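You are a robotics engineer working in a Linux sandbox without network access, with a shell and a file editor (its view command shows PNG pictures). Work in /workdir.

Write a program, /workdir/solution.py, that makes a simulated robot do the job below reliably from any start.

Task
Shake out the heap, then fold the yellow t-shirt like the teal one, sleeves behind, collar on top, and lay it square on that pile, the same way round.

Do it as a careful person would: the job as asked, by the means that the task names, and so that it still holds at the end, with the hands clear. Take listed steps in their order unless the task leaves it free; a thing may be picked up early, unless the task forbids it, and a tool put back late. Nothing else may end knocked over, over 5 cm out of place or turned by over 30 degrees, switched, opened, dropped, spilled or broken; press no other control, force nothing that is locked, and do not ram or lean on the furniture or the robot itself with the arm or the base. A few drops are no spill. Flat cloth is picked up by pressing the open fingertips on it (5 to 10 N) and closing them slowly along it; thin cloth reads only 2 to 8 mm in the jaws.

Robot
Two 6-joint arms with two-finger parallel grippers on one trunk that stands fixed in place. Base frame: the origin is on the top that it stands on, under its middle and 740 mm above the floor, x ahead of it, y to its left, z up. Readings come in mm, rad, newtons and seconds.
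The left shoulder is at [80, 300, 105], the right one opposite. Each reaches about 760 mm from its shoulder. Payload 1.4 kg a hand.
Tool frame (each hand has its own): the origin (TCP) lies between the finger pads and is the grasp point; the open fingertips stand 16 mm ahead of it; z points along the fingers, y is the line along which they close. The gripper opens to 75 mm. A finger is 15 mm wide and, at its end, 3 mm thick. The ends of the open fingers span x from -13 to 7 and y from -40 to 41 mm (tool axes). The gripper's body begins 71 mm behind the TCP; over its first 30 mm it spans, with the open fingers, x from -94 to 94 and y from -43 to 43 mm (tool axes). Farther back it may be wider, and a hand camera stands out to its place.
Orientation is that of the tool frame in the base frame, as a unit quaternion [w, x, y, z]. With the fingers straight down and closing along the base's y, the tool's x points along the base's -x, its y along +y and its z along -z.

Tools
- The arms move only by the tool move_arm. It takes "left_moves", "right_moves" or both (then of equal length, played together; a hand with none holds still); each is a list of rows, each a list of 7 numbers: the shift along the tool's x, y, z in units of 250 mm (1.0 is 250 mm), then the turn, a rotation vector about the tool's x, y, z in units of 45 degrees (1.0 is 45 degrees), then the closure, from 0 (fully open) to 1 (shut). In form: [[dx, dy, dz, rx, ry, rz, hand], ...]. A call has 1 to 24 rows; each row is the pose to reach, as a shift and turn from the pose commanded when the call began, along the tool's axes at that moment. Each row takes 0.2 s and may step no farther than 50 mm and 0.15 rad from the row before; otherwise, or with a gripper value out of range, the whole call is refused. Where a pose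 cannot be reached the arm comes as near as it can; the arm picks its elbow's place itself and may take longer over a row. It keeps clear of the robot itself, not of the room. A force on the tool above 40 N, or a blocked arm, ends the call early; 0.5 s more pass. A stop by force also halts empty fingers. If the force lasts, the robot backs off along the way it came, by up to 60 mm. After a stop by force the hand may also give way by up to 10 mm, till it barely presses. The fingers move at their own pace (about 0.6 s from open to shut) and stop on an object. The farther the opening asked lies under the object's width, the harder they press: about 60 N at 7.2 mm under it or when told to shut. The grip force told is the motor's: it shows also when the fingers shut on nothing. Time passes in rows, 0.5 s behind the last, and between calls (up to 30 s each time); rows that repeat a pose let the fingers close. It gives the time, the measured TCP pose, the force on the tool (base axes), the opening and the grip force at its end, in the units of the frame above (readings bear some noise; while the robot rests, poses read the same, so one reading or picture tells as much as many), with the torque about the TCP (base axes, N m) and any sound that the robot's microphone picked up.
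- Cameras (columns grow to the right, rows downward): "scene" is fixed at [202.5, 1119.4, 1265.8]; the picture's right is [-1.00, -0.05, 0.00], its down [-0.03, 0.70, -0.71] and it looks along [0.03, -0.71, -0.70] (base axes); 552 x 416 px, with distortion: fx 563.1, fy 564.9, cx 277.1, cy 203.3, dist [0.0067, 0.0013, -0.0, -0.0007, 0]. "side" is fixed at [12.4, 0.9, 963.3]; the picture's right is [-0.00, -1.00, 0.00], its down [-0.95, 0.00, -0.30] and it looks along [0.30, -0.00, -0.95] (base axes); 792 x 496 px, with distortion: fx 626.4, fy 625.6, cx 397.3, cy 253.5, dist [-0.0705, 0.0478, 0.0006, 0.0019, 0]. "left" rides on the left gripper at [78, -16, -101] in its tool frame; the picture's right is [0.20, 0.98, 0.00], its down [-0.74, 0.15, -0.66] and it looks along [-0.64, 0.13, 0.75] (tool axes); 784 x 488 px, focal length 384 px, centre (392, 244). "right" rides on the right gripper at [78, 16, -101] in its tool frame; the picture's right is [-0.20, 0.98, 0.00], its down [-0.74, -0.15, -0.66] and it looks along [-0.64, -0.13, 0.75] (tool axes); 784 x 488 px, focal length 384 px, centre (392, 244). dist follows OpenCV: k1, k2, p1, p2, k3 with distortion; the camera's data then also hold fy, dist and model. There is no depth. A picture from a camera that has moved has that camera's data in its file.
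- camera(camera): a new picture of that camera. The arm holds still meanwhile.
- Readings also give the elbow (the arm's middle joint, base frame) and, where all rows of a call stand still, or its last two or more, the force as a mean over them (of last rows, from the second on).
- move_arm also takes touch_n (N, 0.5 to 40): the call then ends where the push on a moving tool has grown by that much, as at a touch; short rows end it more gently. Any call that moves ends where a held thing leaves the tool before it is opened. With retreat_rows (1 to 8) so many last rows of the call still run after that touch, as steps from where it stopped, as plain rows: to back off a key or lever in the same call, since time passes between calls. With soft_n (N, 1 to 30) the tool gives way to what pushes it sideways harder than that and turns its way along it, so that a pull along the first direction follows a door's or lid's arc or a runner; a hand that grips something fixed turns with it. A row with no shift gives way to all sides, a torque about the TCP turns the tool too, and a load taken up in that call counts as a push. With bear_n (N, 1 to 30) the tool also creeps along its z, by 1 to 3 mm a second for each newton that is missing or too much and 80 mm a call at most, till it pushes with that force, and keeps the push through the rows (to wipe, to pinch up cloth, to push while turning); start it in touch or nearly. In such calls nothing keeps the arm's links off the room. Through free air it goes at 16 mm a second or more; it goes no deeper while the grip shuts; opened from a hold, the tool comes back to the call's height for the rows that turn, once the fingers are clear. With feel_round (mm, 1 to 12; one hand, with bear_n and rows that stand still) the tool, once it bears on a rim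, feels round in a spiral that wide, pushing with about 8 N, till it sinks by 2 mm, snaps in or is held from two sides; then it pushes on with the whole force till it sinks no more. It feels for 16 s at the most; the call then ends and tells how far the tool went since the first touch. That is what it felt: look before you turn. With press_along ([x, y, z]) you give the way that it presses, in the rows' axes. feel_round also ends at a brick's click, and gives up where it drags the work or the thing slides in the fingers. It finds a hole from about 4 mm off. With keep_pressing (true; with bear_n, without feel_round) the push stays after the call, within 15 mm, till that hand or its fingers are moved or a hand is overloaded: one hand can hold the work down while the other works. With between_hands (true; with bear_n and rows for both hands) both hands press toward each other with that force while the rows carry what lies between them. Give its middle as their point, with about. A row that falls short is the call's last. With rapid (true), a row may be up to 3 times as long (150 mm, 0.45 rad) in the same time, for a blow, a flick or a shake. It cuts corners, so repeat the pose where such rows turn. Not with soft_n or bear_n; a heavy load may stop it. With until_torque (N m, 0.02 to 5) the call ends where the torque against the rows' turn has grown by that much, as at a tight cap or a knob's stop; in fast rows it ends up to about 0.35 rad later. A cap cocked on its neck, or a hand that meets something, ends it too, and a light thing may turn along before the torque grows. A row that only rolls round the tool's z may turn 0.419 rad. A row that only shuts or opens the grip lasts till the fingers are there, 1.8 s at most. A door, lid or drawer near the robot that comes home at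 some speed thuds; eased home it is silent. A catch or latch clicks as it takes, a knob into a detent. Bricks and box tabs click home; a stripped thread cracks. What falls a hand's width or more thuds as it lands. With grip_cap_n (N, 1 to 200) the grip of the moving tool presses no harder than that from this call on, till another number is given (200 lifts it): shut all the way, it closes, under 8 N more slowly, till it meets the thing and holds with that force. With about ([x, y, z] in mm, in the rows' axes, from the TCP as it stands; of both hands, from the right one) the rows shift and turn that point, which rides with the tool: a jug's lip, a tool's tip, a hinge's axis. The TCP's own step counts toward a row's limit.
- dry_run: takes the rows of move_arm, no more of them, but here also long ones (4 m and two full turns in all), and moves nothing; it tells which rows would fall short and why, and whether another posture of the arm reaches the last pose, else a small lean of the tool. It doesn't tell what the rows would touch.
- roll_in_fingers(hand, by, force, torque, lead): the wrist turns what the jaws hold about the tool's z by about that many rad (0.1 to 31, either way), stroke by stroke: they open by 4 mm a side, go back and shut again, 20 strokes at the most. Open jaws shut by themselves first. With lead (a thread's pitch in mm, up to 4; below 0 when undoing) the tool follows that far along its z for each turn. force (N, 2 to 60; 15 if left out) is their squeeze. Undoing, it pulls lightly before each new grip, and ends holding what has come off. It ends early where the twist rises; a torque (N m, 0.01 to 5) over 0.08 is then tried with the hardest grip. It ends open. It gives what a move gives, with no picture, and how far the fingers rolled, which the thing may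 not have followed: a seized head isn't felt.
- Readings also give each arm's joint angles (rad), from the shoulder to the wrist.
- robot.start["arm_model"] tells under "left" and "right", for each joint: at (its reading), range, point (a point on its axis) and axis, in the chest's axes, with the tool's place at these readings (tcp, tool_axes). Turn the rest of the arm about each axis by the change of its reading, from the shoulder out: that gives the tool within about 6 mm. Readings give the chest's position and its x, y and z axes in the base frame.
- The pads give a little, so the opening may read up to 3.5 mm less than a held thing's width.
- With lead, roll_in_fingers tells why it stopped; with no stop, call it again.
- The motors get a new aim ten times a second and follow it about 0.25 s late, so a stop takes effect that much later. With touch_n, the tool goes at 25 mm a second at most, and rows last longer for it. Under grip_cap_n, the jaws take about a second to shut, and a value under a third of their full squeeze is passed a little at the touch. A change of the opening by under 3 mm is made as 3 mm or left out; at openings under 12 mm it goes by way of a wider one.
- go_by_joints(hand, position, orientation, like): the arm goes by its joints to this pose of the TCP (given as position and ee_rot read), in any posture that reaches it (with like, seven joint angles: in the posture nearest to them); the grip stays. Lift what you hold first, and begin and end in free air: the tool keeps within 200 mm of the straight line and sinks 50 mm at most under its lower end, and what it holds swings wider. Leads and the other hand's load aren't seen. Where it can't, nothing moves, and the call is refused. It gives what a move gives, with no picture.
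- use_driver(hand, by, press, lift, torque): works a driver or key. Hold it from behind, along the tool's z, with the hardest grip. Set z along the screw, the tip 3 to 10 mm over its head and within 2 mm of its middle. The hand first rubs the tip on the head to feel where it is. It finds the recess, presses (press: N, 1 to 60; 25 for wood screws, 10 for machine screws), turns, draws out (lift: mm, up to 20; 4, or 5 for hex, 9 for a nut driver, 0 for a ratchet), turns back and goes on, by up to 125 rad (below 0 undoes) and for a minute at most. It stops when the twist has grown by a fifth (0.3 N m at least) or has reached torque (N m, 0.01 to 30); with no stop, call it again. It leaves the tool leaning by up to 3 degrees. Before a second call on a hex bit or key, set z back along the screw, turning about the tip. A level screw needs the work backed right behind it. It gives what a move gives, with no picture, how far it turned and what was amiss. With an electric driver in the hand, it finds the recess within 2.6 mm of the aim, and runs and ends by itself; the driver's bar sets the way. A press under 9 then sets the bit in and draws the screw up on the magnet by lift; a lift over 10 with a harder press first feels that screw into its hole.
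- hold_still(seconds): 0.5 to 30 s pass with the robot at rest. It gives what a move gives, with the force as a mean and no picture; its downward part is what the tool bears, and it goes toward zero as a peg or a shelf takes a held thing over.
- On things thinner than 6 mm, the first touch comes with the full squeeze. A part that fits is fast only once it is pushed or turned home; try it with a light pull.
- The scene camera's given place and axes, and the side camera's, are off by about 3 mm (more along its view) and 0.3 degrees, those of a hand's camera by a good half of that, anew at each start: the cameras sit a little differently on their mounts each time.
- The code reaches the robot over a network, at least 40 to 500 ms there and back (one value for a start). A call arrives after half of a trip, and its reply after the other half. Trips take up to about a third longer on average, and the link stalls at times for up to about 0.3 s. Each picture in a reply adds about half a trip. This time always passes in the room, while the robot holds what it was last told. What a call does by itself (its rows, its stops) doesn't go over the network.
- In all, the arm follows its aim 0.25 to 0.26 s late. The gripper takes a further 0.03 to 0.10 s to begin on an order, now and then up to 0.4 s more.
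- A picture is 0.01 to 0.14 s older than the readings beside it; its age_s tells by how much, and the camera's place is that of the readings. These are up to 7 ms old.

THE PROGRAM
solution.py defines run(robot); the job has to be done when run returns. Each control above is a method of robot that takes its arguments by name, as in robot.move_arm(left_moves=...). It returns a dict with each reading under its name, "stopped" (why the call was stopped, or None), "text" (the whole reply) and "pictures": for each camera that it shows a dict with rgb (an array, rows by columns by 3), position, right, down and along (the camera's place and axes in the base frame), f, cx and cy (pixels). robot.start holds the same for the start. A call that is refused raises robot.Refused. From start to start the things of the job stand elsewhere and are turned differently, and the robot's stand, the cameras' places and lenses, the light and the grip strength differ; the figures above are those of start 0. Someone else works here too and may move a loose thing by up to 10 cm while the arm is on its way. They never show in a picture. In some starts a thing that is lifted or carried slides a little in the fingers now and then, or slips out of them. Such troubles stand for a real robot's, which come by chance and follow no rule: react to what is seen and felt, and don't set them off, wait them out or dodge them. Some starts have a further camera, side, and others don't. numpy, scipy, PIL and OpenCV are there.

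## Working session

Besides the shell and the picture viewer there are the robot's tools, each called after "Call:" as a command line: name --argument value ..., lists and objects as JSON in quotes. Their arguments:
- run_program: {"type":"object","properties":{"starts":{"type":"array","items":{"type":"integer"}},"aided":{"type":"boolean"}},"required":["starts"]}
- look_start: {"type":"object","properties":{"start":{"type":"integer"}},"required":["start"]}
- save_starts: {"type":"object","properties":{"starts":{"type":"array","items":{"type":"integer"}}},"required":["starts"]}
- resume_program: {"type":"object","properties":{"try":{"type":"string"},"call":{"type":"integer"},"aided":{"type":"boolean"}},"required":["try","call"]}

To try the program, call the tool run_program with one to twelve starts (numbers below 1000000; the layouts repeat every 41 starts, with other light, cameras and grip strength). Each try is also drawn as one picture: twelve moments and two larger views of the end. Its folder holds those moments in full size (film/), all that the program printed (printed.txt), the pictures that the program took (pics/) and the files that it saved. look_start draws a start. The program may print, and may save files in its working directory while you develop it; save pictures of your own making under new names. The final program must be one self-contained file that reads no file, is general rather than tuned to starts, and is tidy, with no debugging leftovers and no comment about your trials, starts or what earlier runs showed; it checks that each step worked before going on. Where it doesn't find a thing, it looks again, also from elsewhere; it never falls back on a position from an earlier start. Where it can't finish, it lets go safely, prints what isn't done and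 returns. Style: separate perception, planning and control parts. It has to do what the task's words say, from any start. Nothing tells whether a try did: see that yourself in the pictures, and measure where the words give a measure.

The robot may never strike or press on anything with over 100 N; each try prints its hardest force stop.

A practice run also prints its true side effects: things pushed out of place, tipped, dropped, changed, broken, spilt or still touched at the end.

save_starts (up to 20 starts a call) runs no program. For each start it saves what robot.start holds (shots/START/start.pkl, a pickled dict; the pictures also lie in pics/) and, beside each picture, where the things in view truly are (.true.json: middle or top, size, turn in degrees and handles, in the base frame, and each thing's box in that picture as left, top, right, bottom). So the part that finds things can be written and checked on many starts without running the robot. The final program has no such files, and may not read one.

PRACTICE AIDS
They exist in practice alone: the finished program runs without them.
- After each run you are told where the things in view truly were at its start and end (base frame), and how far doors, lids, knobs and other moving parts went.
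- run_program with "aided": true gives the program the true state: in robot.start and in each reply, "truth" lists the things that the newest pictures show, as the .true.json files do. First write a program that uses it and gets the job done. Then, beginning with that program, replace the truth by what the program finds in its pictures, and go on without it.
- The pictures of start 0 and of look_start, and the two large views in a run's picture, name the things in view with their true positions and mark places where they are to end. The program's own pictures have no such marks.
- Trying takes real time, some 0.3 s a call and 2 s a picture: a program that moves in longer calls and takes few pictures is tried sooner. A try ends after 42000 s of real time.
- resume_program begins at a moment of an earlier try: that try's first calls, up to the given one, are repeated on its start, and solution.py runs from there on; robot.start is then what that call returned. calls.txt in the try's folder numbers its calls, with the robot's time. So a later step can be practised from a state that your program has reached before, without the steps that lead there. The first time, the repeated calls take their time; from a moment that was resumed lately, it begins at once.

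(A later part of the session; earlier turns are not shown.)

View /workdir/tmp/side0.png

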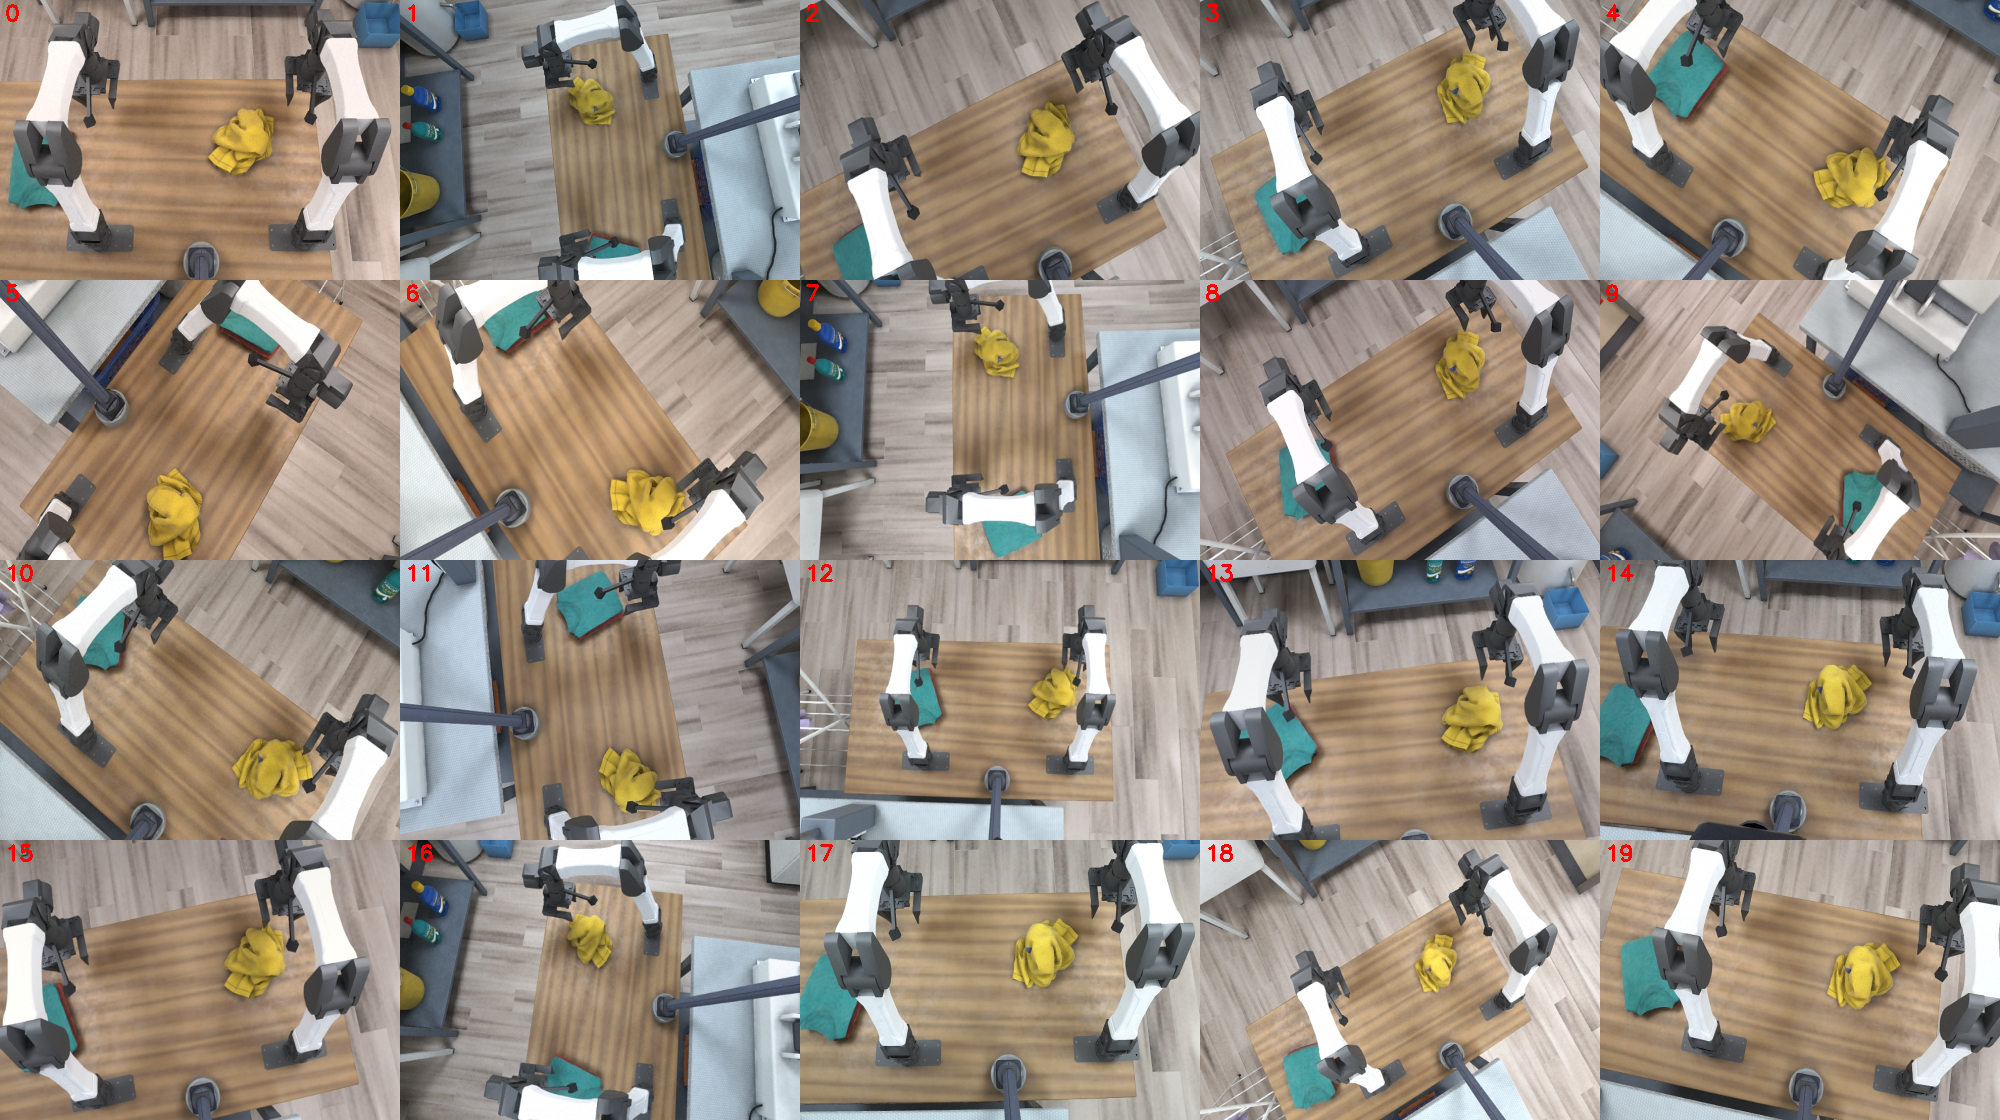

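View /workdir/tmp/scene0.png

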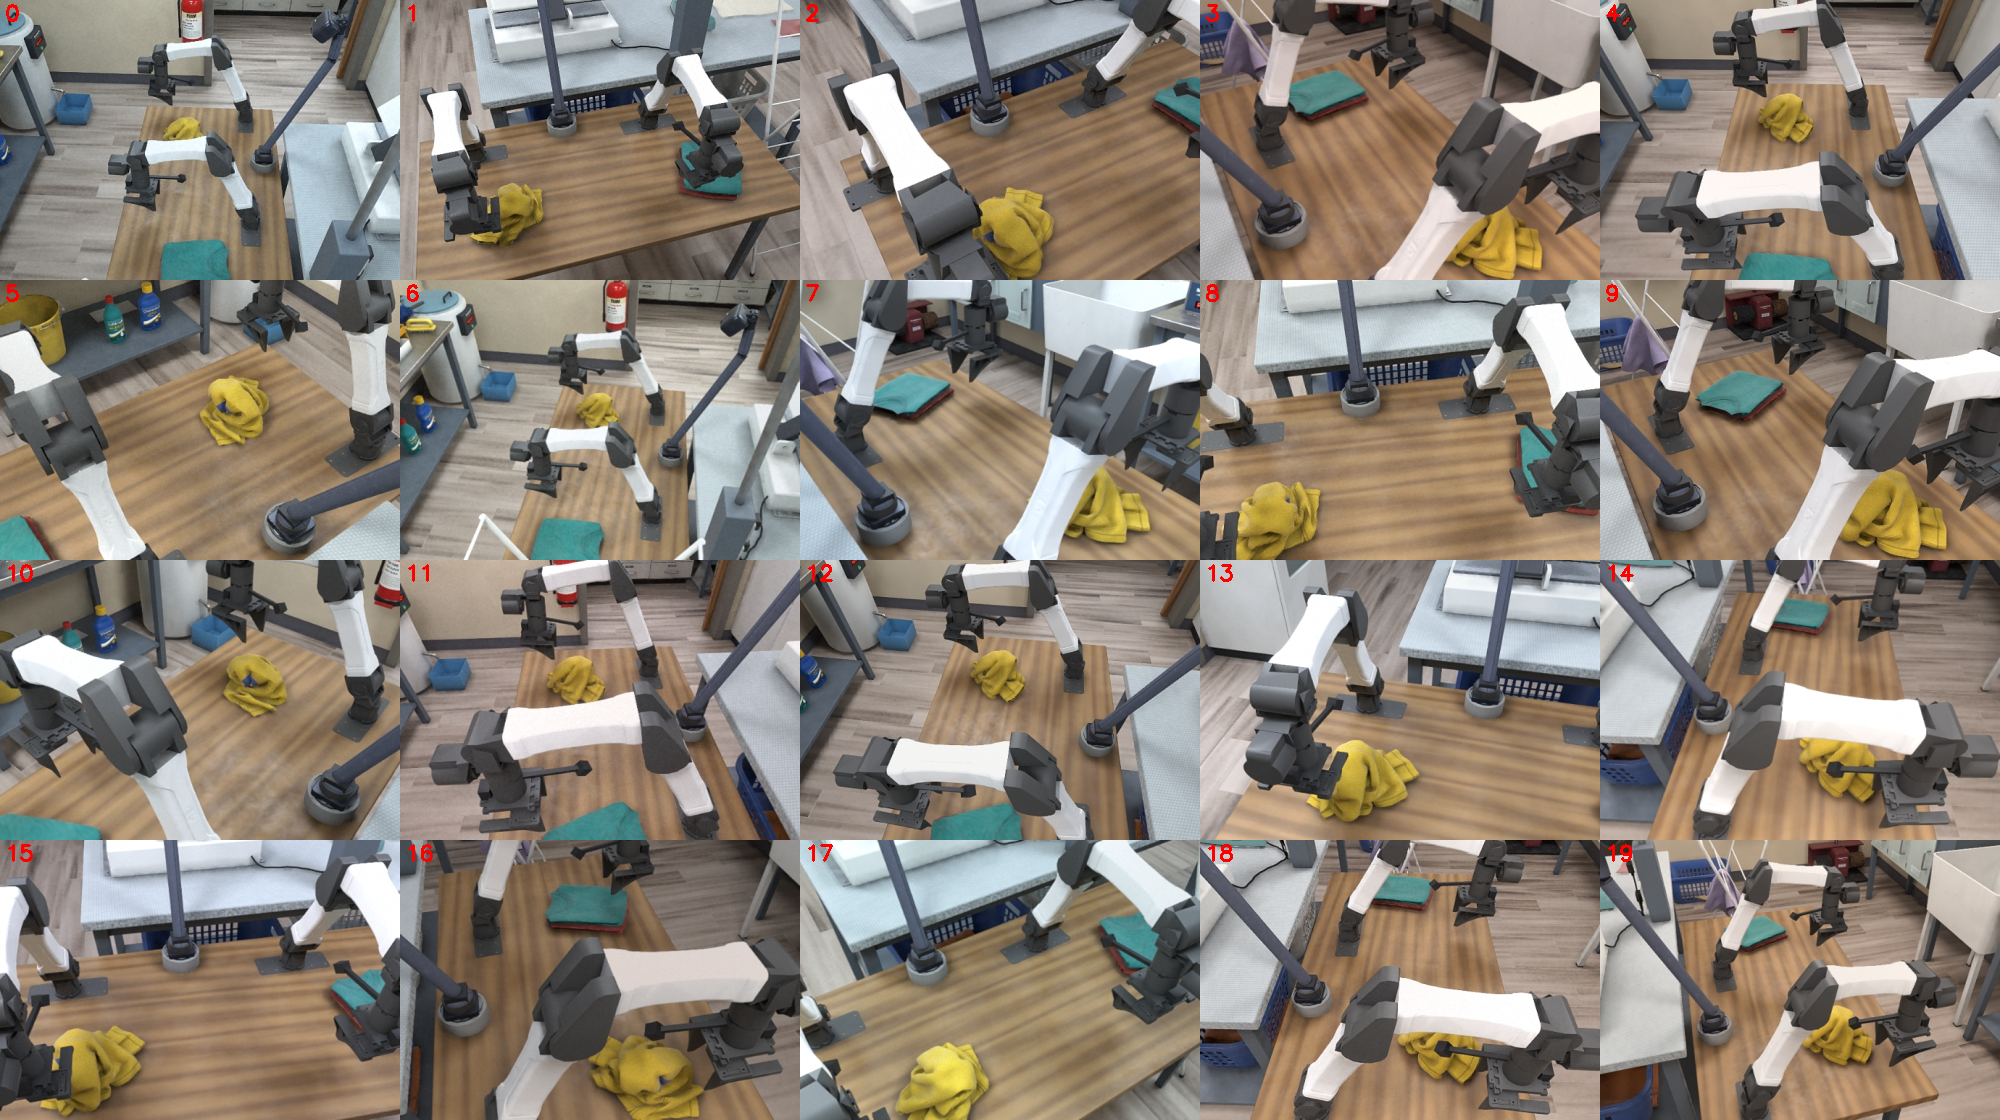

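Call:
save_starts --starts '[40,41,42,43,82,123,1000,1001,1002,1003,5004,5005,77777,77778,123456,654321,999998,999999,31337,424242]'

```text
shots/40: start.pkl, pics/000_scene.true.json, pics/000_right.true.json, pics/000_left.true.json, pics/000_side.true.json
shots/41: start.pkl, pics/000_scene.true.json, pics/000_right.true.json, pics/000_left.true.json, pics/000_side.true.json
shots/42: start.pkl, pics/000_scene.true.json, pics/000_right.true.json, pics/000_left.true.json, pics/000_side.true.json
shots/43: start.pkl, pics/000_scene.true.json, pics/000_right.true.json, pics/000_left.true.json, pics/000_side.true.json
shots/82: start.pkl, pics/000_scene.true.json, pics/000_right.true.json, pics/000_left.true.json, pics/000_side.true.json
shots/123: start.pkl, pics/000_scene.true.json, pics/000_right.true.json, pics/000_left.true.json, pics/000_side.true.json
shots/1000: start.pkl, pics/000_scene.true.json, pics/000_right.true.json, pics/000_left.true.json, pics/000_side.true.json
shots/1001: start.pkl, pics/000_scene.true.json, pics/000_right.true.json, pics/000_left.true.json, pics/000_side.true.json
shots/1002: start.pkl, pics/000_scene.true.json, pics/000_right.true.json, pics/000_left.true.json, pics/000_side.true.json
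shots/1003: start.pkl, pics/000_scene.true.json, pics/000_right.true.json, pics/000_left.true.json, pics/000_side.true.json
shots/5004: start.pkl, pics/000_scene.true.json, pics/000_right.true.json, pics/000_left.true.json, pics/000_side.true.json
shots/5005: start.pkl, pics/000_scene.true.json, pics/000_right.true.json, pics/000_left.true.json, pics/000_side.true.json
shots/77777: start.pkl, pics/000_scene.true.json, pics/000_right.true.json, pics/000_left.true.json, pics/000_side.true.json
shots/77778: start.pkl, pics/000_scene.true.json, pics/000_right.true.json, pics/000_left.true.json, pics/000_side.true.json
shots/123456: start.pkl, pics/000_scene.true.json, pics/000_right.true.json, pics/000_left.true.json, pics/000_side.true.json
shots/654321: start.pkl, pics/000_scene.true.json, pics/000_right.true.json, pics/000_left.true.json, pics/000_side.true.json
shots/999998: start.pkl, pics/000_scene.true.json, pics/000_right.true.json, pics/000_left.true.json, pics/000_side.true.json
shots/999999: start.pkl, pics/000_scene.true.json, pics/000_right.true.json, pics/000_left.true.json, pics/000_side.true.json
shots/31337: start.pkl, pics/000_scene.true.json, pics/000_right.true.json, pics/000_left.true.json, pics/000_side.true.json
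shots/424242: start.pkl, pics/000_scene.true.json, pics/000_right.true.json, pics/000_left.true.json, pics/000_side.true.json
```

```bash
cd /workdir; python3 -c "
import pickle,json,glob,os
import numpy as np
for s in [40, 41, 42, 43, 82, 123, 1000, 1001, 1002, 1003, 5004, 5005, 77777, 77778, 123456, 654321, 999998, 999999, 31337, 424242]:
    d=pickle.load(open(f'shots/{s}/start.pkl','rb'))
    th={}
    for f in glob.glob(f'shots/{s}/pics/*.true.json'):
        for t in json.load(open(f))['things']: th[t['name']]=t
    print(s,s%41,[ (c,p['rgb'].shape[:2],round(p['f'])) for c,p in d['pictures'].items() if c in('scene','side')], d['pictures']['scene']['position'], d['pictures']['side']['position'] if 'side' in d['pictures'] else None, th['yellow t-shirt']['centre'], th['folded teal t-shirt']['centre'], th['folded teal t-shirt']['yaw'])
"; cat shots/1/pics/000_side.true.json
```

```text
40 40 [('scene', (416, 552), 450), ('side', (496, 792), 626)] [314.1 516.9 804.2] [101.7 -21.4 985.6] [327.0, -139.0, 32.0] [229.0, 481.0, 31.0] 82.0
41 0 [('scene', (416, 552), 563), ('side', (496, 792), 626)] [-275.6 -436.7  611.9] [ 12.6  11.5 963.2] [327.0, -139.0, 32.0] [245.0, 495.0, 31.0] 94.0
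42 1 [('scene', (416, 552), 563), ('side', (496, 792), 626)] [-46.2 549.  715.8] [ 170.4 -114.3  985.5] [333.0, -221.0, 32.0] [330.0, 400.0, 31.0] 66.0
43 2 [('scene', (416, 552), 563), ('side', (496, 792), 601)] [-207.8 -332.1  762.9] [222.4  99.5 991.9] [327.0, -139.0, 32.0] [244.0, 514.0, 31.0] 95.0
82 0 [('scene', (416, 552), 563), ('side', (496, 792), 486)] [ 181.5 -678.6  607.7] [ 253.1 -155.9  982.4] [327.0, -139.0, 32.0] [245.0, 495.0, 31.0] 94.0
123 0 [('scene', (416, 552), 524), ('side', (496, 792), 626)] [ 97.2 532.3 773.6] [ 197.2 -147.6  982.7] [327.0, -139.0, 32.0] [245.0, 495.0, 31.0] 94.0
1000 16 [('scene', (416, 552), 563), ('side', (496, 792), 543)] [312.1 830.3 981.5] [214.7 141.6 979.1] [327.0, -239.0, 32.0] [340.0, 322.0, 31.0] 70.0
1001 17 [('scene', (416, 552), 563), ('side', (496, 792), 483)] [-226.   316.6  781.8] [208.  -84.2 990.3] [333.0, -121.0, 32.0] [213.0, 540.0, 31.0] 70.0
1002 18 [('scene', (416, 552), 563), ('side', (496, 792), 553)] [-261.   506.3  596.5] [118.6 153.  976.9] [333.0, -121.0, 32.0] [220.0, 561.0, 31.0] 79.0
1003 19 [('scene', (416, 552), 563), ('side', (496, 792), 595)] [765.9 -97.  773.7] [121.7 127.3 980.7] [333.0, -121.0, 32.0] [216.0, 532.0, 31.0] 112.0
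5004 2 [('scene', (416, 552), 563), ('side', (496, 792), 626)] [ 39.7 526.8 759.4] [ 98.5 -35.  983.6] [327.0, -139.0, 32.0] [244.0, 514.0, 31.0] 95.0
5005 3 [('scene', (416, 552), 563), ('side', (496, 792), 626)] [ -85.8 -599.3  636.1] [105.7  -5.2 989.5] [333.0, -221.0, 32.0] [259.0, 434.0, 31.0] 96.0
77777 0 [('scene', (416, 552), 563), ('side', (496, 792), 587)] [830.3 131.2 722.4] [212.4 141.  984.9] [327.0, -139.0, 32.0] [245.0, 495.0, 31.0] 94.0
77778 1 [('scene', (416, 552), 563), ('side', (496, 792), 626)] [   6.9 -708.  1077.8] [ 171.5 -123.9  984.1] [333.0, -221.0, 32.0] [330.0, 400.0, 31.0] 66.0
123456 5 [('scene', (416, 552), 563), ('side', (496, 792), 537)] [-36.  404.4 838.2] [ 296.3 -166.8  973.7] [333.0, -121.0, 32.0] [216.0, 504.0, 31.0] 93.0
654321 2 [('scene', (416, 552), 563), ('side', (496, 792), 626)] [-87.5 799.7 948.8] [179.9  69.4 992.7] [327.0, -139.0, 32.0] [244.0, 514.0, 31.0] 95.0
999998 8 [('scene', (416, 552), 563), ('side', (496, 792), 502)] [-212.2 -841.   855.5] [143.5 -24.7 991.8] [333.0, -221.0, 32.0] [300.0, 417.0, 31.0] 68.0
999999 9 [('scene', (416, 552), 563), ('side', (496, 792), 496)] [-269.5 -863.8  784.4] [ 211.6 -119.8  987.2] [333.0, -221.0, 32.0] [284.0, 352.0, 31.0] 119.0
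31337 13 [('scene', (416, 552), 420), ('side', (496, 792), 626)] [260.  523.9 790.5] [  94.1 -123.5  964. ] [327.0, -239.0, 32.0] [322.0, 374.0, 31.0] 121.0
424242 15 [('scene', (416, 552), 563), ('side', (496, 792), 536)] [-378.7  -95.9  653.4] [ 256.  -204.2  966.8] [327.0, -239.0, 32.0] [267.0, 451.0, 31.0] 102.0
{"time_s": 0.0, "things": [{"name": "yellow t-shirt", "centre": [333.0, -221.0, 32.0], "corners": [[262.0, -121.0, 4.0], [232.0, -170.0, 4.0], [381.0, -338.0, 8.0], [431.0, -265.0, 2.0]], "top_z": 111.0, "own_corners": [[254.0, -225.0, 1.0], [326.0, -216.0, 1.0], [382.0, -319.0, 1.0], [278.0, -144.0, 1.0]], "lies_open": 0.2, "neck": [417.0, -243.0, 5.0], "box": [332, 135, 427, 221]}, {"name": "folded teal t-shirt", "centre": [330.0, 400.0, 31.0], "size": [189.0, 229.0, 21.0], "yaw": 66.0, "tilt": 0, "foot_top_z": [21.0, 42.0], "box": [376, 418, 476, 511]}, {"name": "folded red t-shirt", "centre": [332.0, 391.0, 10.0], "size": [189.0, 229.0, 21.0], "yaw": 64.0, "tilt": 0, "foot_top_z": [-2.0, 22.0], "box": [373, 411, 472, 439]}]}
```

```bash
cd /workdir; mkdir -p dev; cat > dev/util.py <<'EOF'
import numpy as np, cv2, pickle, json, glob
def project(cam, P):
    P=np.asarray(P,float)-np.asarray(cam['position'],float)
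    z=P@np.asarray(cam['along'],float); x=P@np.asarray(cam['right'],float)/z; y=P@np.asarray(cam['down'],float)/z
    if 'dist' in cam:
        k1,k2,p1,p2,k3=cam['dist']; r2=x*x+y*y
        g=1+k1*r2+k2*r2*r2+k3*r2**3
        x,y=x*g+2*p1*x*y+p2*(r2+2*x*x), y*g+p1*(r2+2*y*y)+2*p2*x*y
    u=cam['f']*x+cam['cx']; v=cam.get('fy',cam['f'])*y+cam['cy']
    u=np.where(z>1,u,-1e4)
    return np.stack([u,v],-1)
def ortho(cam,z=0,xr=(-150,650),yr=(-600,850),res=1.0,grid=False):
    xs=np.arange(xr[1],xr[0],-res); ys=np.arange(yr[1],yr[0],-res)
    X,Y=np.meshgrid(xs,ys,indexing='ij')
    uv=project(cam,np.stack([X,Y,np.full_like(X,z)],-1)).astype(np.float32)
    im=cv2.remap(cam['rgb'],uv[...,0],uv[...,1],cv2.INTER_CUBIC)
    if grid:
        im=im.copy()
        for x in range(-200,1000,100):
            r=int((xr[1]-x)/res)
            if 0<=r<im.shape[0]:
                im[r,::4]=(0,0,255); cv2.putText(im,str(x),(2,r),0,0.4,(255,0,0),1)
        for y in range(-1000,1000,100):
            c=int((yr[1]-y)/res)
            if 0<=c<im.shape[1]:
                im[::4,c]=(0,0,255); cv2.putText(im,str(y),(c,12),0,0.4,(255,0,0),1)
    return im
def loadpic(path):
    cam=json.load(open(path[:-4]+'.json')); cam['rgb']=cv2.imread(path)[...,::-1].copy(); return cam
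def start(s): return pickle.load(open(f'/workdir/shots/{s}/start.pkl','rb'))
def save(name,im): cv2.imwrite(name,np.ascontiguousarray(im[...,::-1]))
def tile(ims,n):
    h=max(i.shape[0] for i in ims); w=max(i.shape[1] for i in ims)
    ims=[cv2.copyMakeBorder(i,0,h-i.shape[0]+2,0,w-i.shape[1]+2,0) for i in ims]
    while len(ims)%n: ims.append(np.zeros_like(ims[0]))
    return np.vstack([np.hstack(ims[i:i+n]) for i in range(0,len(ims),n)])
EOF
python3 -c "
import sys; sys.path.insert(0,'dev')
from util import *
save('tmp/a.png',tile([ortho(start(s)['pictures']['side'],res=1.6,grid=True) for s in (12,20,33,9)],2))
"
```

```text
(no output)
```

View /workdir/tmp/a.png

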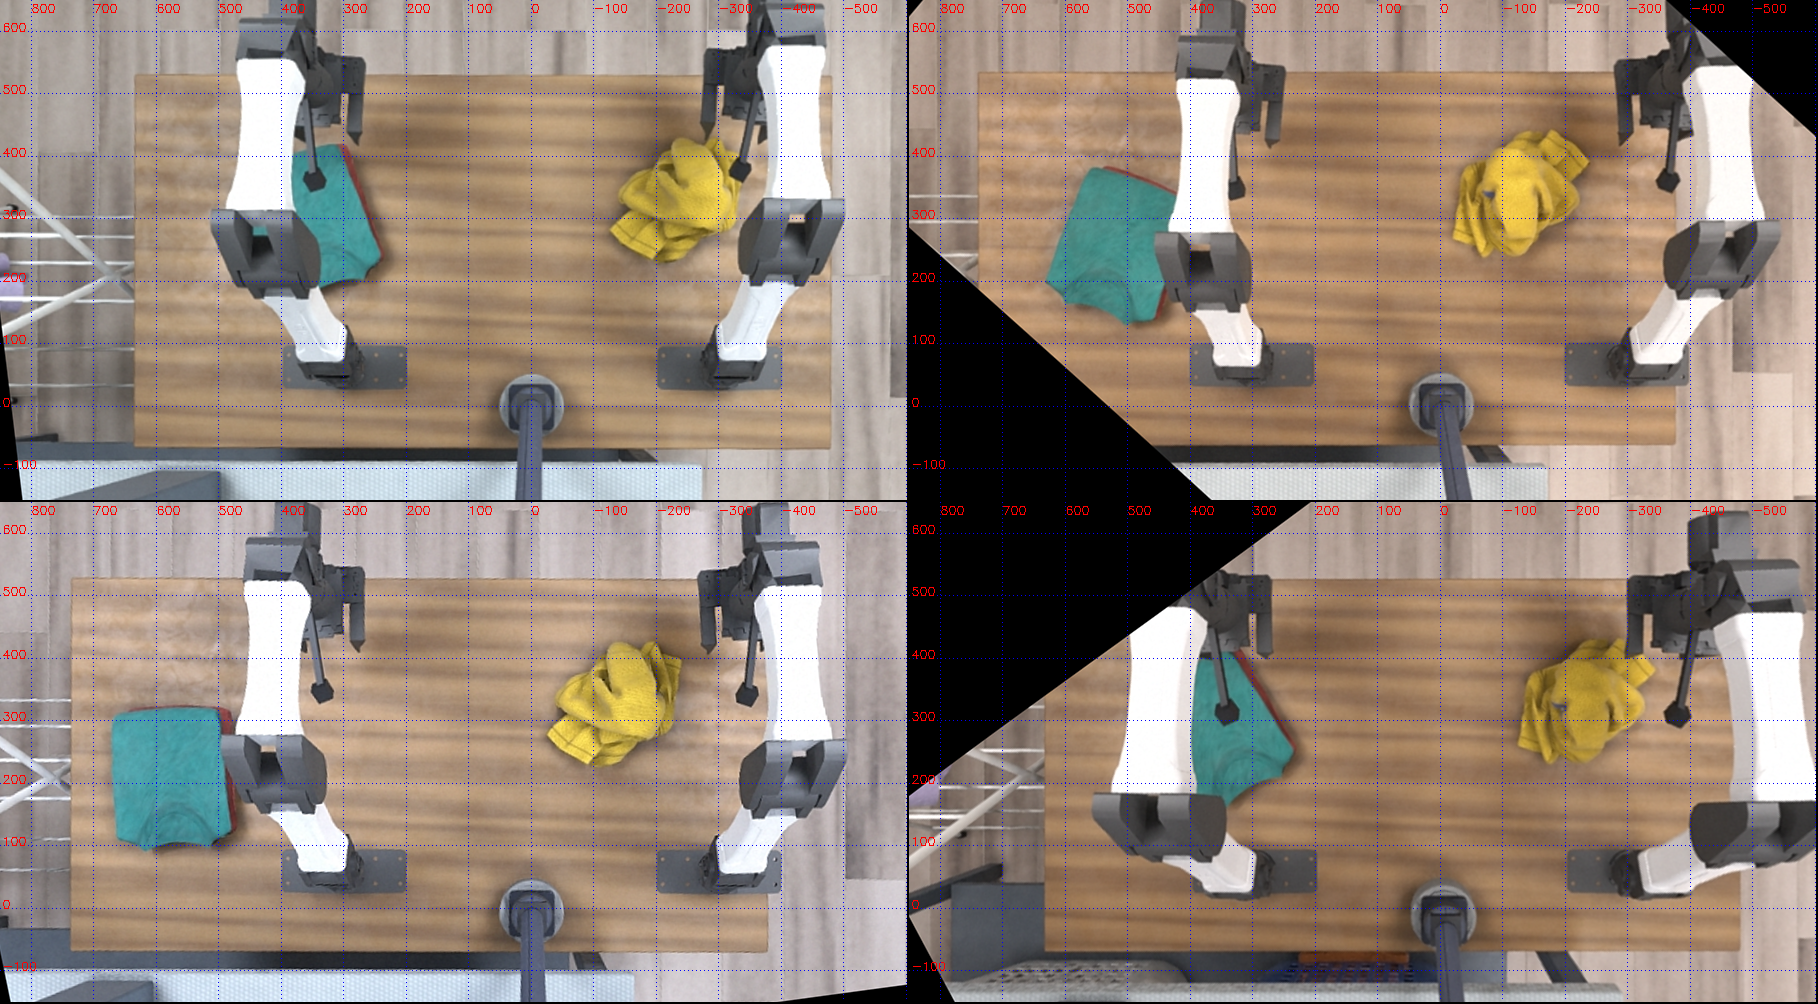

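```bash
cd /workdir; cat > dev/ctl0.py <<'EOF'
import numpy as np, cv2, time, json, pickle, os
from scipy.spatial.transform import Rotation as Rot, Slerp
BASE={'left':np.array([60.,300]),'right':np.array([60.,-300])}
def tool(yaw=0,tilt=0,az=0):
    D=np.diag([-1.,1,-1])
    return Rot.from_rotvec(np.radians(tilt)*np.array([np.sin(np.radians(az)),-np.cos(np.radians(az)),0]))*Rot.from_euler('z',yaw,degrees=True)*Rot.from_matrix(D)
def azim(h,p):
    d=np.asarray(p[:2],float)-BASE[h]; return np.degrees(np.arctan2(d[1],d[0]))
def radial(h,p,tilt=0,roll=0):
    a=azim(h,p); return tool(a+roll,tilt,a)
def quat(q): return Rot.from_quat([q[1],q[2],q[3],q[0]])
class Body:
    def __init__(s,robot):
        s.r=robot; s.last=robot.start
        s.p={h:np.array(robot.start[h+'_position'],float) for h in BASE}
        s.R={h:quat(robot.start[h+'_ee_rot']) for h in BASE}
        s.g={h:(0. if robot.start[h+'_finger_gap']>30 else 1.) for h in BASE}
    def play(s,paths,**kw):
        n=len(next(iter(paths.values())))
        for i in range(0,n,24):
            args={}
            for h,path in paths.items():
                Ri=s.R[h].inv()
                args[h+'_moves']=[[*(Ri.apply(p-s.p[h])/250),*((Ri*R).as_rotvec()/(np.pi/4)),float(g)] for p,R,g in path[i:i+24]]
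                args[h+'_moves']=[[float(v) for v in r] for r in args[h+'_moves']]
            t=time.time()
            s.last=s.r.move_arm(**args,**kw)
            for h,path in paths.items():
                s.p[h],s.R[h],s.g[h]=path[i:i+24][-1]
            print('t=%.1f real %.1f rows %d'%(s.last['time'],time.time()-t,min(24,n-i)),s.last['stopped'],*[f"| {h} cmd {np.round(s.p[h])} got {s.last[h+'_position']} ang {np.degrees((s.R[h].inv()*quat(s.last[h+'_ee_rot'])).magnitude()):.1f} gap {s.last[h+'_finger_gap']} F {s.last[h+'_ft_force']}" for h in paths],flush=True)
            if s.last['stopped']:
                print(s.last['text'])
                for h in paths:
                    s.p[h]=np.array(s.last[h+'_position'],float); s.R[h]=quat(s.last[h+'_ee_rot'])
                break
        return s.last
    def line(s,way,step=45,turn=0.14,**kw):
        """way: list of dict hand->(p,R,g)"""
        hands=sorted({h for w in way for h in w})
        cur={h:(s.p[h],s.R[h],s.g[h]) for h in hands}; paths={h:[] for h in hands}
        for w in way:
            nxt={}
            for h in hands:
                t=w.get(h,(None,None,None))
                nxt[h]=(cur[h][0] if t[0] is None else np.array(t[0],float),cur[h][1] if t[1] is None else t[1],cur[h][2] if t[2] is None else t[2])
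            n=int(np.ceil(max([1]+[np.linalg.norm(nxt[h][0]-cur[h][0])/step for h in hands]+[(cur[h][1].inv()*nxt[h][1]).magnitude()/turn for h in hands])))
            for h in hands:
                rv=(cur[h][1].inv()*nxt[h][1]).as_rotvec()
                for k in range(1,n+1):
                    f=k/n
                    paths[h].append((cur[h][0]*(1-f)+nxt[h][0]*f,cur[h][1]*Rot.from_rotvec(rv*f),cur[h][2]*(1-f)+nxt[h][2]*f))
            cur=nxt
        return s.play(paths,**kw)
    def snap(s,*cams):
        out={}
        for c in cams:
            t=time.time(); r=s.r.camera(camera=c); out[c]=r['pictures'][c]
            print('cam',c,'real %.1f'%(time.time()-t),[x for x in r.get('truth',[]) if 'yellow' in x['name']] if isinstance(r.get('truth'),list) else r.get('truth'),flush=True)
        return out
EOF
cat > dev/e1.py <<'EOF'
def run(robot):
    print(os.getcwd(), os.listdir('.'), os.path.exists('/workdir/dev'), robot.start.get('truth'))
    b=Body(robot)
    pl=(200,560,220); pr=(200,-560,220)
    r=b.line([{'left':(pl,radial('left',pl,40),0),'right':(pr,radial('right',pr,40),0)}])
    print(r['text'], list(r['pictures']), list(r))
    b.snap('side','scene')
    p=(327,-139,160)
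    b.line([{'right':(p,radial('right',p,10),0)}])
    b.line([{'right':((327,-139,60),radial('right',p,0),0)}],step=25)
    b.snap('right')
    b.line([{'right':(None,None,1)},{},{},{}])
    p=(327,-100,480)
    b.line([{'right':(p,radial('right',p,90),1)}])
    b.snap('side','scene','right')
    p=(330,0,200)
    b.line([{'right':(p,radial('right',p,30),1)}])
    b.line([{'right':(None,None,0)},{},{}])
    b.line([{'right':(pr,radial('right',pr,40),0)}])
    b.snap('side')
EOF
cat dev/ctl0.py dev/e1.py > solution.py
```

```text
(no output)
```

Call:
run_program --starts '[0]' --aided true

```text
start 0: the program ran to its end; ended at 25 s after 15 calls; force stops 0; side effects: none; picture: runs/005_start0/film.png
truly, at the start (base frame, mm): yellow t-shirt middle [327.0, -139.0, 32.0], its own corners (two of the hem, then the upper outer ends) [[406.0, -135.0, 1.0], [334.0, -144.0, 1.0], [278.0, -41.0, 1.0], [382.0, -216.0, 1.0]], the middle of its top edge [243.0, -117.0, 5.0], 21% lying open; folded teal t-shirt middle [245.0, 495.0, 31.0], turned 94.0 degrees; folded red t-shirt middle [244.0, 490.0, 10.0], turned 91.0 degrees
truly, at the end (base frame, mm): yellow t-shirt middle [346.0, 15.0, 26.0], its own corners (two of the hem, then the upper outer ends) [[380.0, 84.0, 4.0], [352.0, 46.0, 16.0], [316.0, 40.0, 1.0], [409.0, 46.0, 1.0]], the middle of its top edge [268.0, -9.0, 2.0], 18% lying open; folded teal t-shirt middle [245.0, 495.0, 31.0], turned 94.0 degrees; folded red t-shirt middle [244.0, 490.0, 10.0], turned 91.0 degrees; linen press plug middle [-172.0, 600.0, 220.0], turned -90.0 degrees; iron plug middle [-172.0, 600.0, 340.0], turned -90.0 degrees; linen press cord middle [-246.0, 508.0, 134.0]
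=7.5 real 4.7 rows 4 None | right cmd [ 327. -139.   60.] got [328.3, -138.8, 65.8] ang 1.2 gap 75.0 F [0.3, 0.0, 2.5]
cam right real 1.3 [{'name': 'yellow t-shirt', 'centre': [328.0, -141.0, 28.0], 'corners': [[279.0, -22.0, 8.0], [228.0, -105.0, 2.0], [398.0, -239.0, 4.0], [428.0, -190.0, 4.0]], 'top_z': 85.0, 'own_corners': [[406.0, -135.0, 1.0], [334.0, -143.0, 1.0], [278.0, -41.0, 1.0], [382.0, -216.0, 1.0]], 'lies_open': 0.21, 'neck': [243.0, -117.0, 5.0]}]
t=13.8 real 68.2 rows 4 None | right cmd [ 327. -139.   60.] got [327.6, -139.6, 62.5] ang 0.6 gap 7.8 F [0.1, -0.3, 0.5]
t=16.8 real 32.5 rows 12 None | right cmd [ 327. -100.  480.] got [329.1, -99.0, 466.4] ang 3.0 gap 7.8 F [0.5, -0.6, -2.9]
cam side real 1.6 [{'name': 'yellow t-shirt', 'centre': [358.0, -81.0, 438.0], 'corners': [[311.0, -3.0, 487.0], [289.0, -113.0, 458.0], [405.0, -157.0, 333.0], [438.0, -58.0, 346.0]], 'top_z': 528.0, 'own_corners': [[416.0, -27.0, 450.0], [381.0, -58.0, 452.0], [389.0, -36.0, 352.0], [429.0, -70.0, 331.0]], 'lies_open': 0.12, 'neck': [316.0, -44.0, 338.0]}]
cam scene real 2.0 [{'name': 'yellow t-shirt', 'centre': [357.0, -82.0, 437.0], 'corners': [[312.0, -3.0, 487.0], [289.0, -113.0, 458.0], [395.0, -161.0, 333.0], [418.0, -27.0, 459.0]], 'top_z': 528.0, 'own_corners': [[415.0, -28.0, 449.0], [380.0, -59.0, 451.0], [387.0, -39.0, 351.0], [423.0, -76.0, 328.0]], 'lies_open': 0.11, 'neck': [315.0, -45.0, 338.0]}]
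cam right real 2.2 [{'name': 'yellow t-shirt', 'centre': [357.0, -81.0, 438.0], 'corners': [[311.0, -3.0, 487.0], [289.0, -113.0, 458.0], [395.0, -157.0, 331.0], [418.0, -26.0, 460.0]], 'top_z': 528.0, 'own_corners': [[415.0, -27.0, 450.0], [380.0, -58.0, 452.0], [387.0, -36.0, 352.0], [424.0, -71.0, 329.0]], 'lies_open': 0.11, 'neck': [315.0, -42.0, 339.0]}]
t=19.4 real 24.2 rows 8 None | right cmd [330.   0. 200.] got [331.2, -4.9, 198.0] ang 1.0 gap 7.8 F [-2.5, -2.2, -2.7]
t=21.0 real 11.2 rows 3 None | right cmd [330.   0. 200.] got [331.4, -2.5, 201.0] ang 0.5 gap 74.6 F [-1.9, -1.8, -2.5]
t=24.6 real 3.5 rows 14 None | right cmd [ 200. -560.  220.] got [197.6, -555.1, 216.3] ang 1.2 gap 74.6 F [-0.2, 1.9, -0.6]
cam side real 1.0 [{'name': 'yellow t-shirt', 'centre': [346.0, 15.0, 26.0], 'corners': [[270.0, 94.0, 5.0], [285.0, -62.0, 34.0], [409.0, -42.0, 2.0], [413.0, 92.0, 19.0]], 'top_z': 77.0, 'own_corners': [[380.0, 84.0, 4.0], [352.0, 46.0, 16.0], [316.0, 40.0, 1.0], [409.0, 46.0, 1.0]], 'lies_open': 0.18, 'neck': [268.0, -9.0, 2.0]}]
```

```bash
cd /workdir; ls -R runs/005_start0; cut -c1-600 runs/005_start0/printed.txt | head -50; cat runs/005_start0/calls.txt | cut -c1-200
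```

```text
runs/005_start0:
calls.txt
film
film.png
pics
printed.txt
solution.py

runs/005_start0/film:
00_0s.png
01_0s.png
02_3s.png
03_3s.png
04_14s.png
05_14s.png
06_17s.png
07_17s.png
08_25s.png
09_25s.png
10_25s.png
11_25s.png

runs/005_start0/pics:
000_left.json
000_left.png
000_right.json
000_right.png
000_scene.json
000_scene.png
000_side.json
000_side.png
002_side.json
002_side.png
003_scene.json
003_scene.png
006_right.json
006_right.png
010_side.json
010_side.png
011_scene.json
011_scene.png
012_right.json
012_right.png
017_side.json
017_side.png
/workdir/runs/005_start0 ['.link', 'solution.py', 'printed.txt', 'pics'] True [{'name': 'yellow t-shirt', 'centre': [327.0, -139.0, 32.0], 'corners': [[279.0, -22.0, 8.0], [229.0, -95.0, 2.0], [398.0, -239.0, 4.0], [428.0, -190.0, 4.0]], 'top_z': 111.0, 'own_corners': [[406.0, -135.0, 1.0], [334.0, -144.0, 1.0], [278.0, -41.0, 1.0], [382.0, -216.0, 1.0]], 'lies_open': 0.21, 'neck': [243.0, -117.0, 5.0]}, {'name': 'folded teal t-shirt', 'centre': [245.0, 495.0, 31.0], 'size': [189.0, 229.0, 21.0], 'yaw': 94.0, 'tilt': 0, 'foot_top_z': [21.0, 42.0]}, {'name': 'folded red t-shirt', 'centre': [244
t=2.6 real 1.5 rows 10 None | left cmd [200. 560. 220.] got [200.3, 557.6, 216.7] ang 1.0 gap 75.0 F [0.3, 0.7, -0.3] | right cmd [ 200. -560.  220.] got [198.1, -558.7, 218.3] ang 0.7 gap 75.0 F [0.9, -0.6, 1.9]
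time: 2.6
left_position: [200.3, 557.6, 216.7]
left_ee_rot: [0.286, -0.482, 0.81, 0.172]
left_ft_force: [0.3, 0.7, -0.3]
left_wrist_torque: [-0.01, 0.0, 0.02]
left_finger_gap: 75.0
left_finger_force: 0.1
left_joint angles: [-1.068, -0.325, 0.0, 1.831, 0.956, 1.58, 0.003]
left_elbow: [28.9, 243.9, 354.9]
right_position: [198.1, -558.7, 218.3]
right_ee_rot: [0.288, 0.484, 0.808, -0.175]
right_ft_force: [0.9, -0.6, 1.9]
right_wrist_torque: [0.07, 0.04, -0.07]
right_finger_gap: 75.0
right_finger_force: 0.0
right_joint angles: [-1.079, -0.33, 0.0, 1.829, 0.955, 1.574, 0.0]
right_elbow: [28.8, -242.0, 355.0]
left joints allow a turn about the tool's z of: [2.094, -2.094]
right joints allow a turn about the tool's z of: [2.094, -2.094]
chest position: [0.0, 0.1, 104.9]
chest axes: [[1.0, 0.0, 0.0], [0.0, 1.0, 0.0], [0.0, 0.0, 1.0]] [] ['stopped', 'text', 'time', 'left_position', 'left_ee_rot', 'left_ft_force', 'left_wrist_torque', 'left_finger_gap', 'left_finger_force', 'left_joint angles', 'left_elbow', 'right_position', 'right_ee_rot', 'right_ft_force', 'right_wrist_torque', 'right_finger_gap', 'right_finger_force', 'right_joint angles', 'right_elbow', "left joints allow a turn about the tool's z of", "right joints allow a turn about the tool's z of", 'chest position', 'chest axes', 'truth', 'pictures']
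cam side real 1.0 [{'name': 'yellow t-shirt', 'centre': [327.0, -139.0, 32.0], 'corners': [[279.0, -22.0, 8.0], [229.0, -95.0, 2.0], [398.0, -239.0, 4.0], [428.0, -190.0, 4.0]], 'top_z': 111.0, 'own_corners': [[406.0, -135.0, 1.0], [334.0, -144.0, 1.0], [278.0, -41.0, 1.0], [382.0, -216.0, 1.0]], 'lies_open': 0.21, 'neck': [243.0, -117.0, 5.0]}]
cam scene real 0.5 [{'name': 'yellow t-shirt', 'centre': [327.0, -139.0, 32.0], 'corners': [[279.0, -22.0, 8.0], [229.0, -95.0, 2.0], [398.0, -239.0, 4.0], [428.0, -190.0, 4.0]], 'top_z': 111.0, 'own_corners': [[406.0, -135.0, 1.0], [334.0, -144.0, 1.0], [278.0, -41.0, 1.0], [382.0, -216.0, 1.0]], 'lies_open': 0.21, 'neck': [243.0, -117.0, 5.0]}]
t=6.1 real 1.8 rows 13 None | right cmd [ 327. -139.  160.] got [326.2, -141.9, 159.3] ang 0.8 gap 75.0 F [-1.5, -1.2, -2.0]
t=7.5 real 4.7 rows 4 None | right cmd [ 327. -139.   60.] got [328.3, -138.8, 65.8] ang 1.2 gap 75.0 F [0.3, 0.0, 2.5]
cam right real 1.3 [{'name': 'yellow t-shirt', 'centre': [328.0, -141.0, 28.0], 'corners': [[279.0, -22.0, 8.0], [228.0, -105.0, 2.0], [398.0, -239.0, 4.0], [428.0, -190.0, 4.0]], 'top_z': 85.0, 'own_corners': [[406.0, -135.0, 1.0], [334.0, -143.0, 1.0], [278.0, -41.0, 1.0], [382.0, -216.0, 1.0]], 'lies_open': 0.21, 'neck': [243.0, -117.0, 5.0]}]
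t=13.8 real 68.2 rows 4 None | right cmd [ 327. -139.   60.] got [327.6, -139.6, 62.5] ang 0.6 gap 7.8 F [0.1, -0.3, 0.5]
t=16.8 real 32.5 rows 12 None | right cmd [ 327. -100.  480.] got [329.1, -99.0, 466.4] ang 3.0 gap 7.8 F [0.5, -0.6, -2.9]
cam side real 1.6 [{'name': 'yellow t-shirt', 'centre': [358.0, -81.0, 438.0], 'corners': [[311.0, -3.0, 487.0], [289.0, -113.0, 458.0], [405.0, -157.0, 333.0], [438.0, -58.0, 346.0]], 'top_z': 528.0, 'own_corners': [[416.0, -27.0, 450.0], [381.0, -58.0, 452.0], [389.0, -36.0, 352.0], [429.0, -70.0, 331.0]], 'lies_open': 0.12, 'neck': [316.0, -44.0, 338.0]}]
cam scene real 2.0 [{'name': 'yellow t-shirt', 'centre': [357.0, -82.0, 437.0], 'corners': [[312.0, -3.0, 487.0], [289.0, -113.0, 458.0], [395.0, -161.0, 333.0], [418.0, -27.0, 459.0]], 'top_z': 528.0, 'own_corners': [[415.0, -28.0, 449.0], [380.0, -59.0, 451.0], [387.0, -39.0, 351.0], [423.0, -76.0, 328.0]], 'lies_open': 0.11, 'neck': [315.0, -45.0, 338.0]}]
cam right real 2.2 [{'name': 'yellow t-shirt', 'centre': [357.0, -81.0, 438.0], 'corners': [[311.0, -3.0, 487.0], [289.0, -113.0, 458.0], [395.0, -157.0, 331.0], [418.0, -26.0, 460.0]], 'top_z': 528.0, 'own_corners': [[415.0, -27.0, 450.0], [380.0, -58.0, 452.0], [387.0, -36.0, 352.0], [424.0, -71.0, 329.0]], 'lies_open': 0.11, 'neck': [315.0, -42.0, 339.0]}]
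t=19.4 real 24.2 rows 8 None | right cmd [330.   0. 200.] got [331.2, -4.9, 198.0] ang 1.0 gap 7.8 F [-2.5, -2.2, -2.7]
t=21.0 real 11.2 rows 3 None | right cmd [330.   0. 200.] got [331.4, -2.5, 201.0] ang 0.5 gap 74.6 F [-1.9, -1.8, -2.5]
t=24.6 real 3.5 rows 14 None | right cmd [ 200. -560.  220.] got [197.6, -555.1, 216.3] ang 1.2 gap 74.6 F [-0.2, 1.9, -0.6]
cam side real 1.0 [{'name': 'yellow t-shirt', 'centre': [346.0, 15.0, 26.0], 'corners': [[270.0, 94.0, 5.0], [285.0, -62.0, 34.0], [409.0, -42.0, 2.0], [413.0, 92.0, 19.0]], 'top_z': 77.0, 'own_corners': [[380.0, 84.0, 4.0], [352.0, 46.0, 16.0], [316.0, 40.0, 1.0], [409.0, 46.0, 1.0]], 'lies_open': 0.18, 'neck': [268.0, -9.0, 2.0]}]
1 2.6 s move_arm
2 2.7 s camera
3 2.8 s camera
4 6.1 s move_arm
5 7.5 s move_arm
6 7.6 s camera
7 13.8 s move_arm
8 16.8 s move_arm
9 16.9 s camera
10 17.1 s camera
11 17.2 s camera
12 19.4 s move_arm
13 21.0 s move_arm
14 24.6 s move_arm
15 24.6 s camera
```

View /workdir/runs/005_start0/film.png

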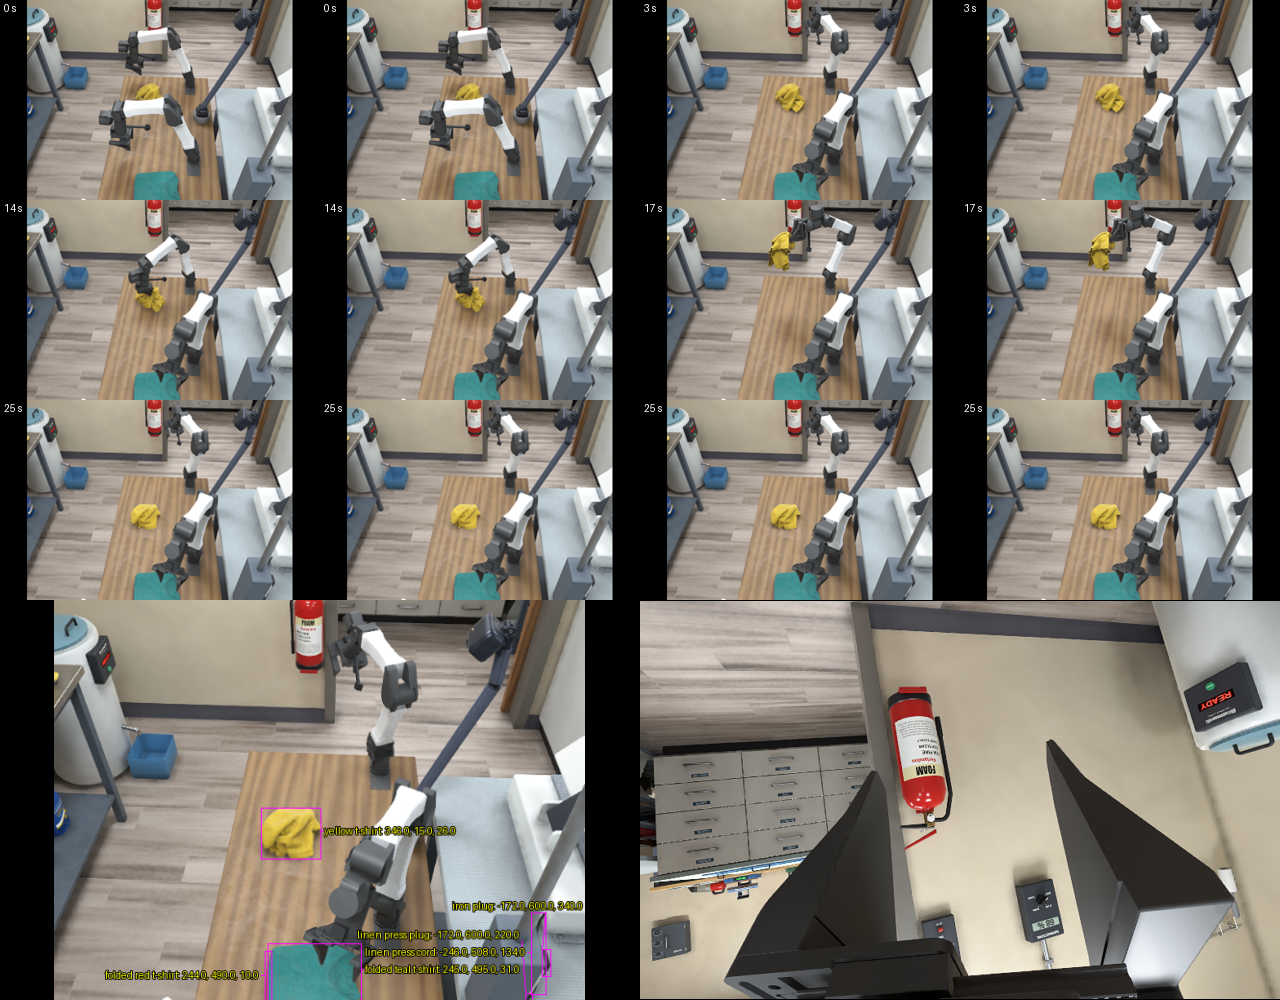

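```bash
cd /workdir; python3 -c "
import sys; sys.path.insert(0,'dev')
from util import *
d='runs/005_start0/pics/'
a=[loadpic(d+n+'.png') for n in ('002_side','006_right','010_side','012_right','017_side')]
save('tmp/a.png',tile([p['rgb'] for p in a]+[ortho(a[0],z=40,xr=(100,400),yr=(250,650),res=0.6)],2))
"; ls -la runs/005_start0/.link; top -bn1 | head -15
```

```text
top - 02:32:24 up 46 min,  0 users,  load average: 0.10, 0.11, 0.04
Tasks: 81 total, 1 running, 80 sleep, 0 d-sleep, 0 stopped, 0 zombie
%Cpu(s):  2.4 us,  0.0 sy,  0.0 ni, 97.6 id,  0.0 wa,  0.0 hi,  0.0 si,  0.0 st 
MiB Mem :   3984.7 total,   3670.9 free,    313.4 used,    217.9 buff/cache     
MiB Swap:      0.0 total,      0.0 free,      0.0 used.   3671.4 avail Mem 

  PID USER      PR  NI    VIRT    RES    SHR S  %CPU  %MEM     TIME+ COMMAND
    1 root      10 -10   64744  12608   9976 S   0.0   0.3   0:08.05 process_a+
    2 root      20   0       0      0      0 S   0.0   0.0   0:00.00 kthreadd
    3 root      20   0       0      0      0 S   0.0   0.0   0:00.00 pool_work+
    4 root       0 -20       0      0      0 I   0.0   0.0   0:00.00 kworker/R+
    5 root       0 -20       0      0      0 I   0.0   0.0   0:00.00 kworker/R+
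    6 root       0 -20       0      0      0 I   0.0   0.0   0:00.00 kworker/R+
    7 root       0 -20       0      0      0 I   0.0   0.0   0:00.00 kworker/R+
    8 root       0 -20       0      0      0 I   0.0   0.0   0:00.00 kworker/R+ls: cannot access 'runs/005_start0/.link': No such file or directory
```

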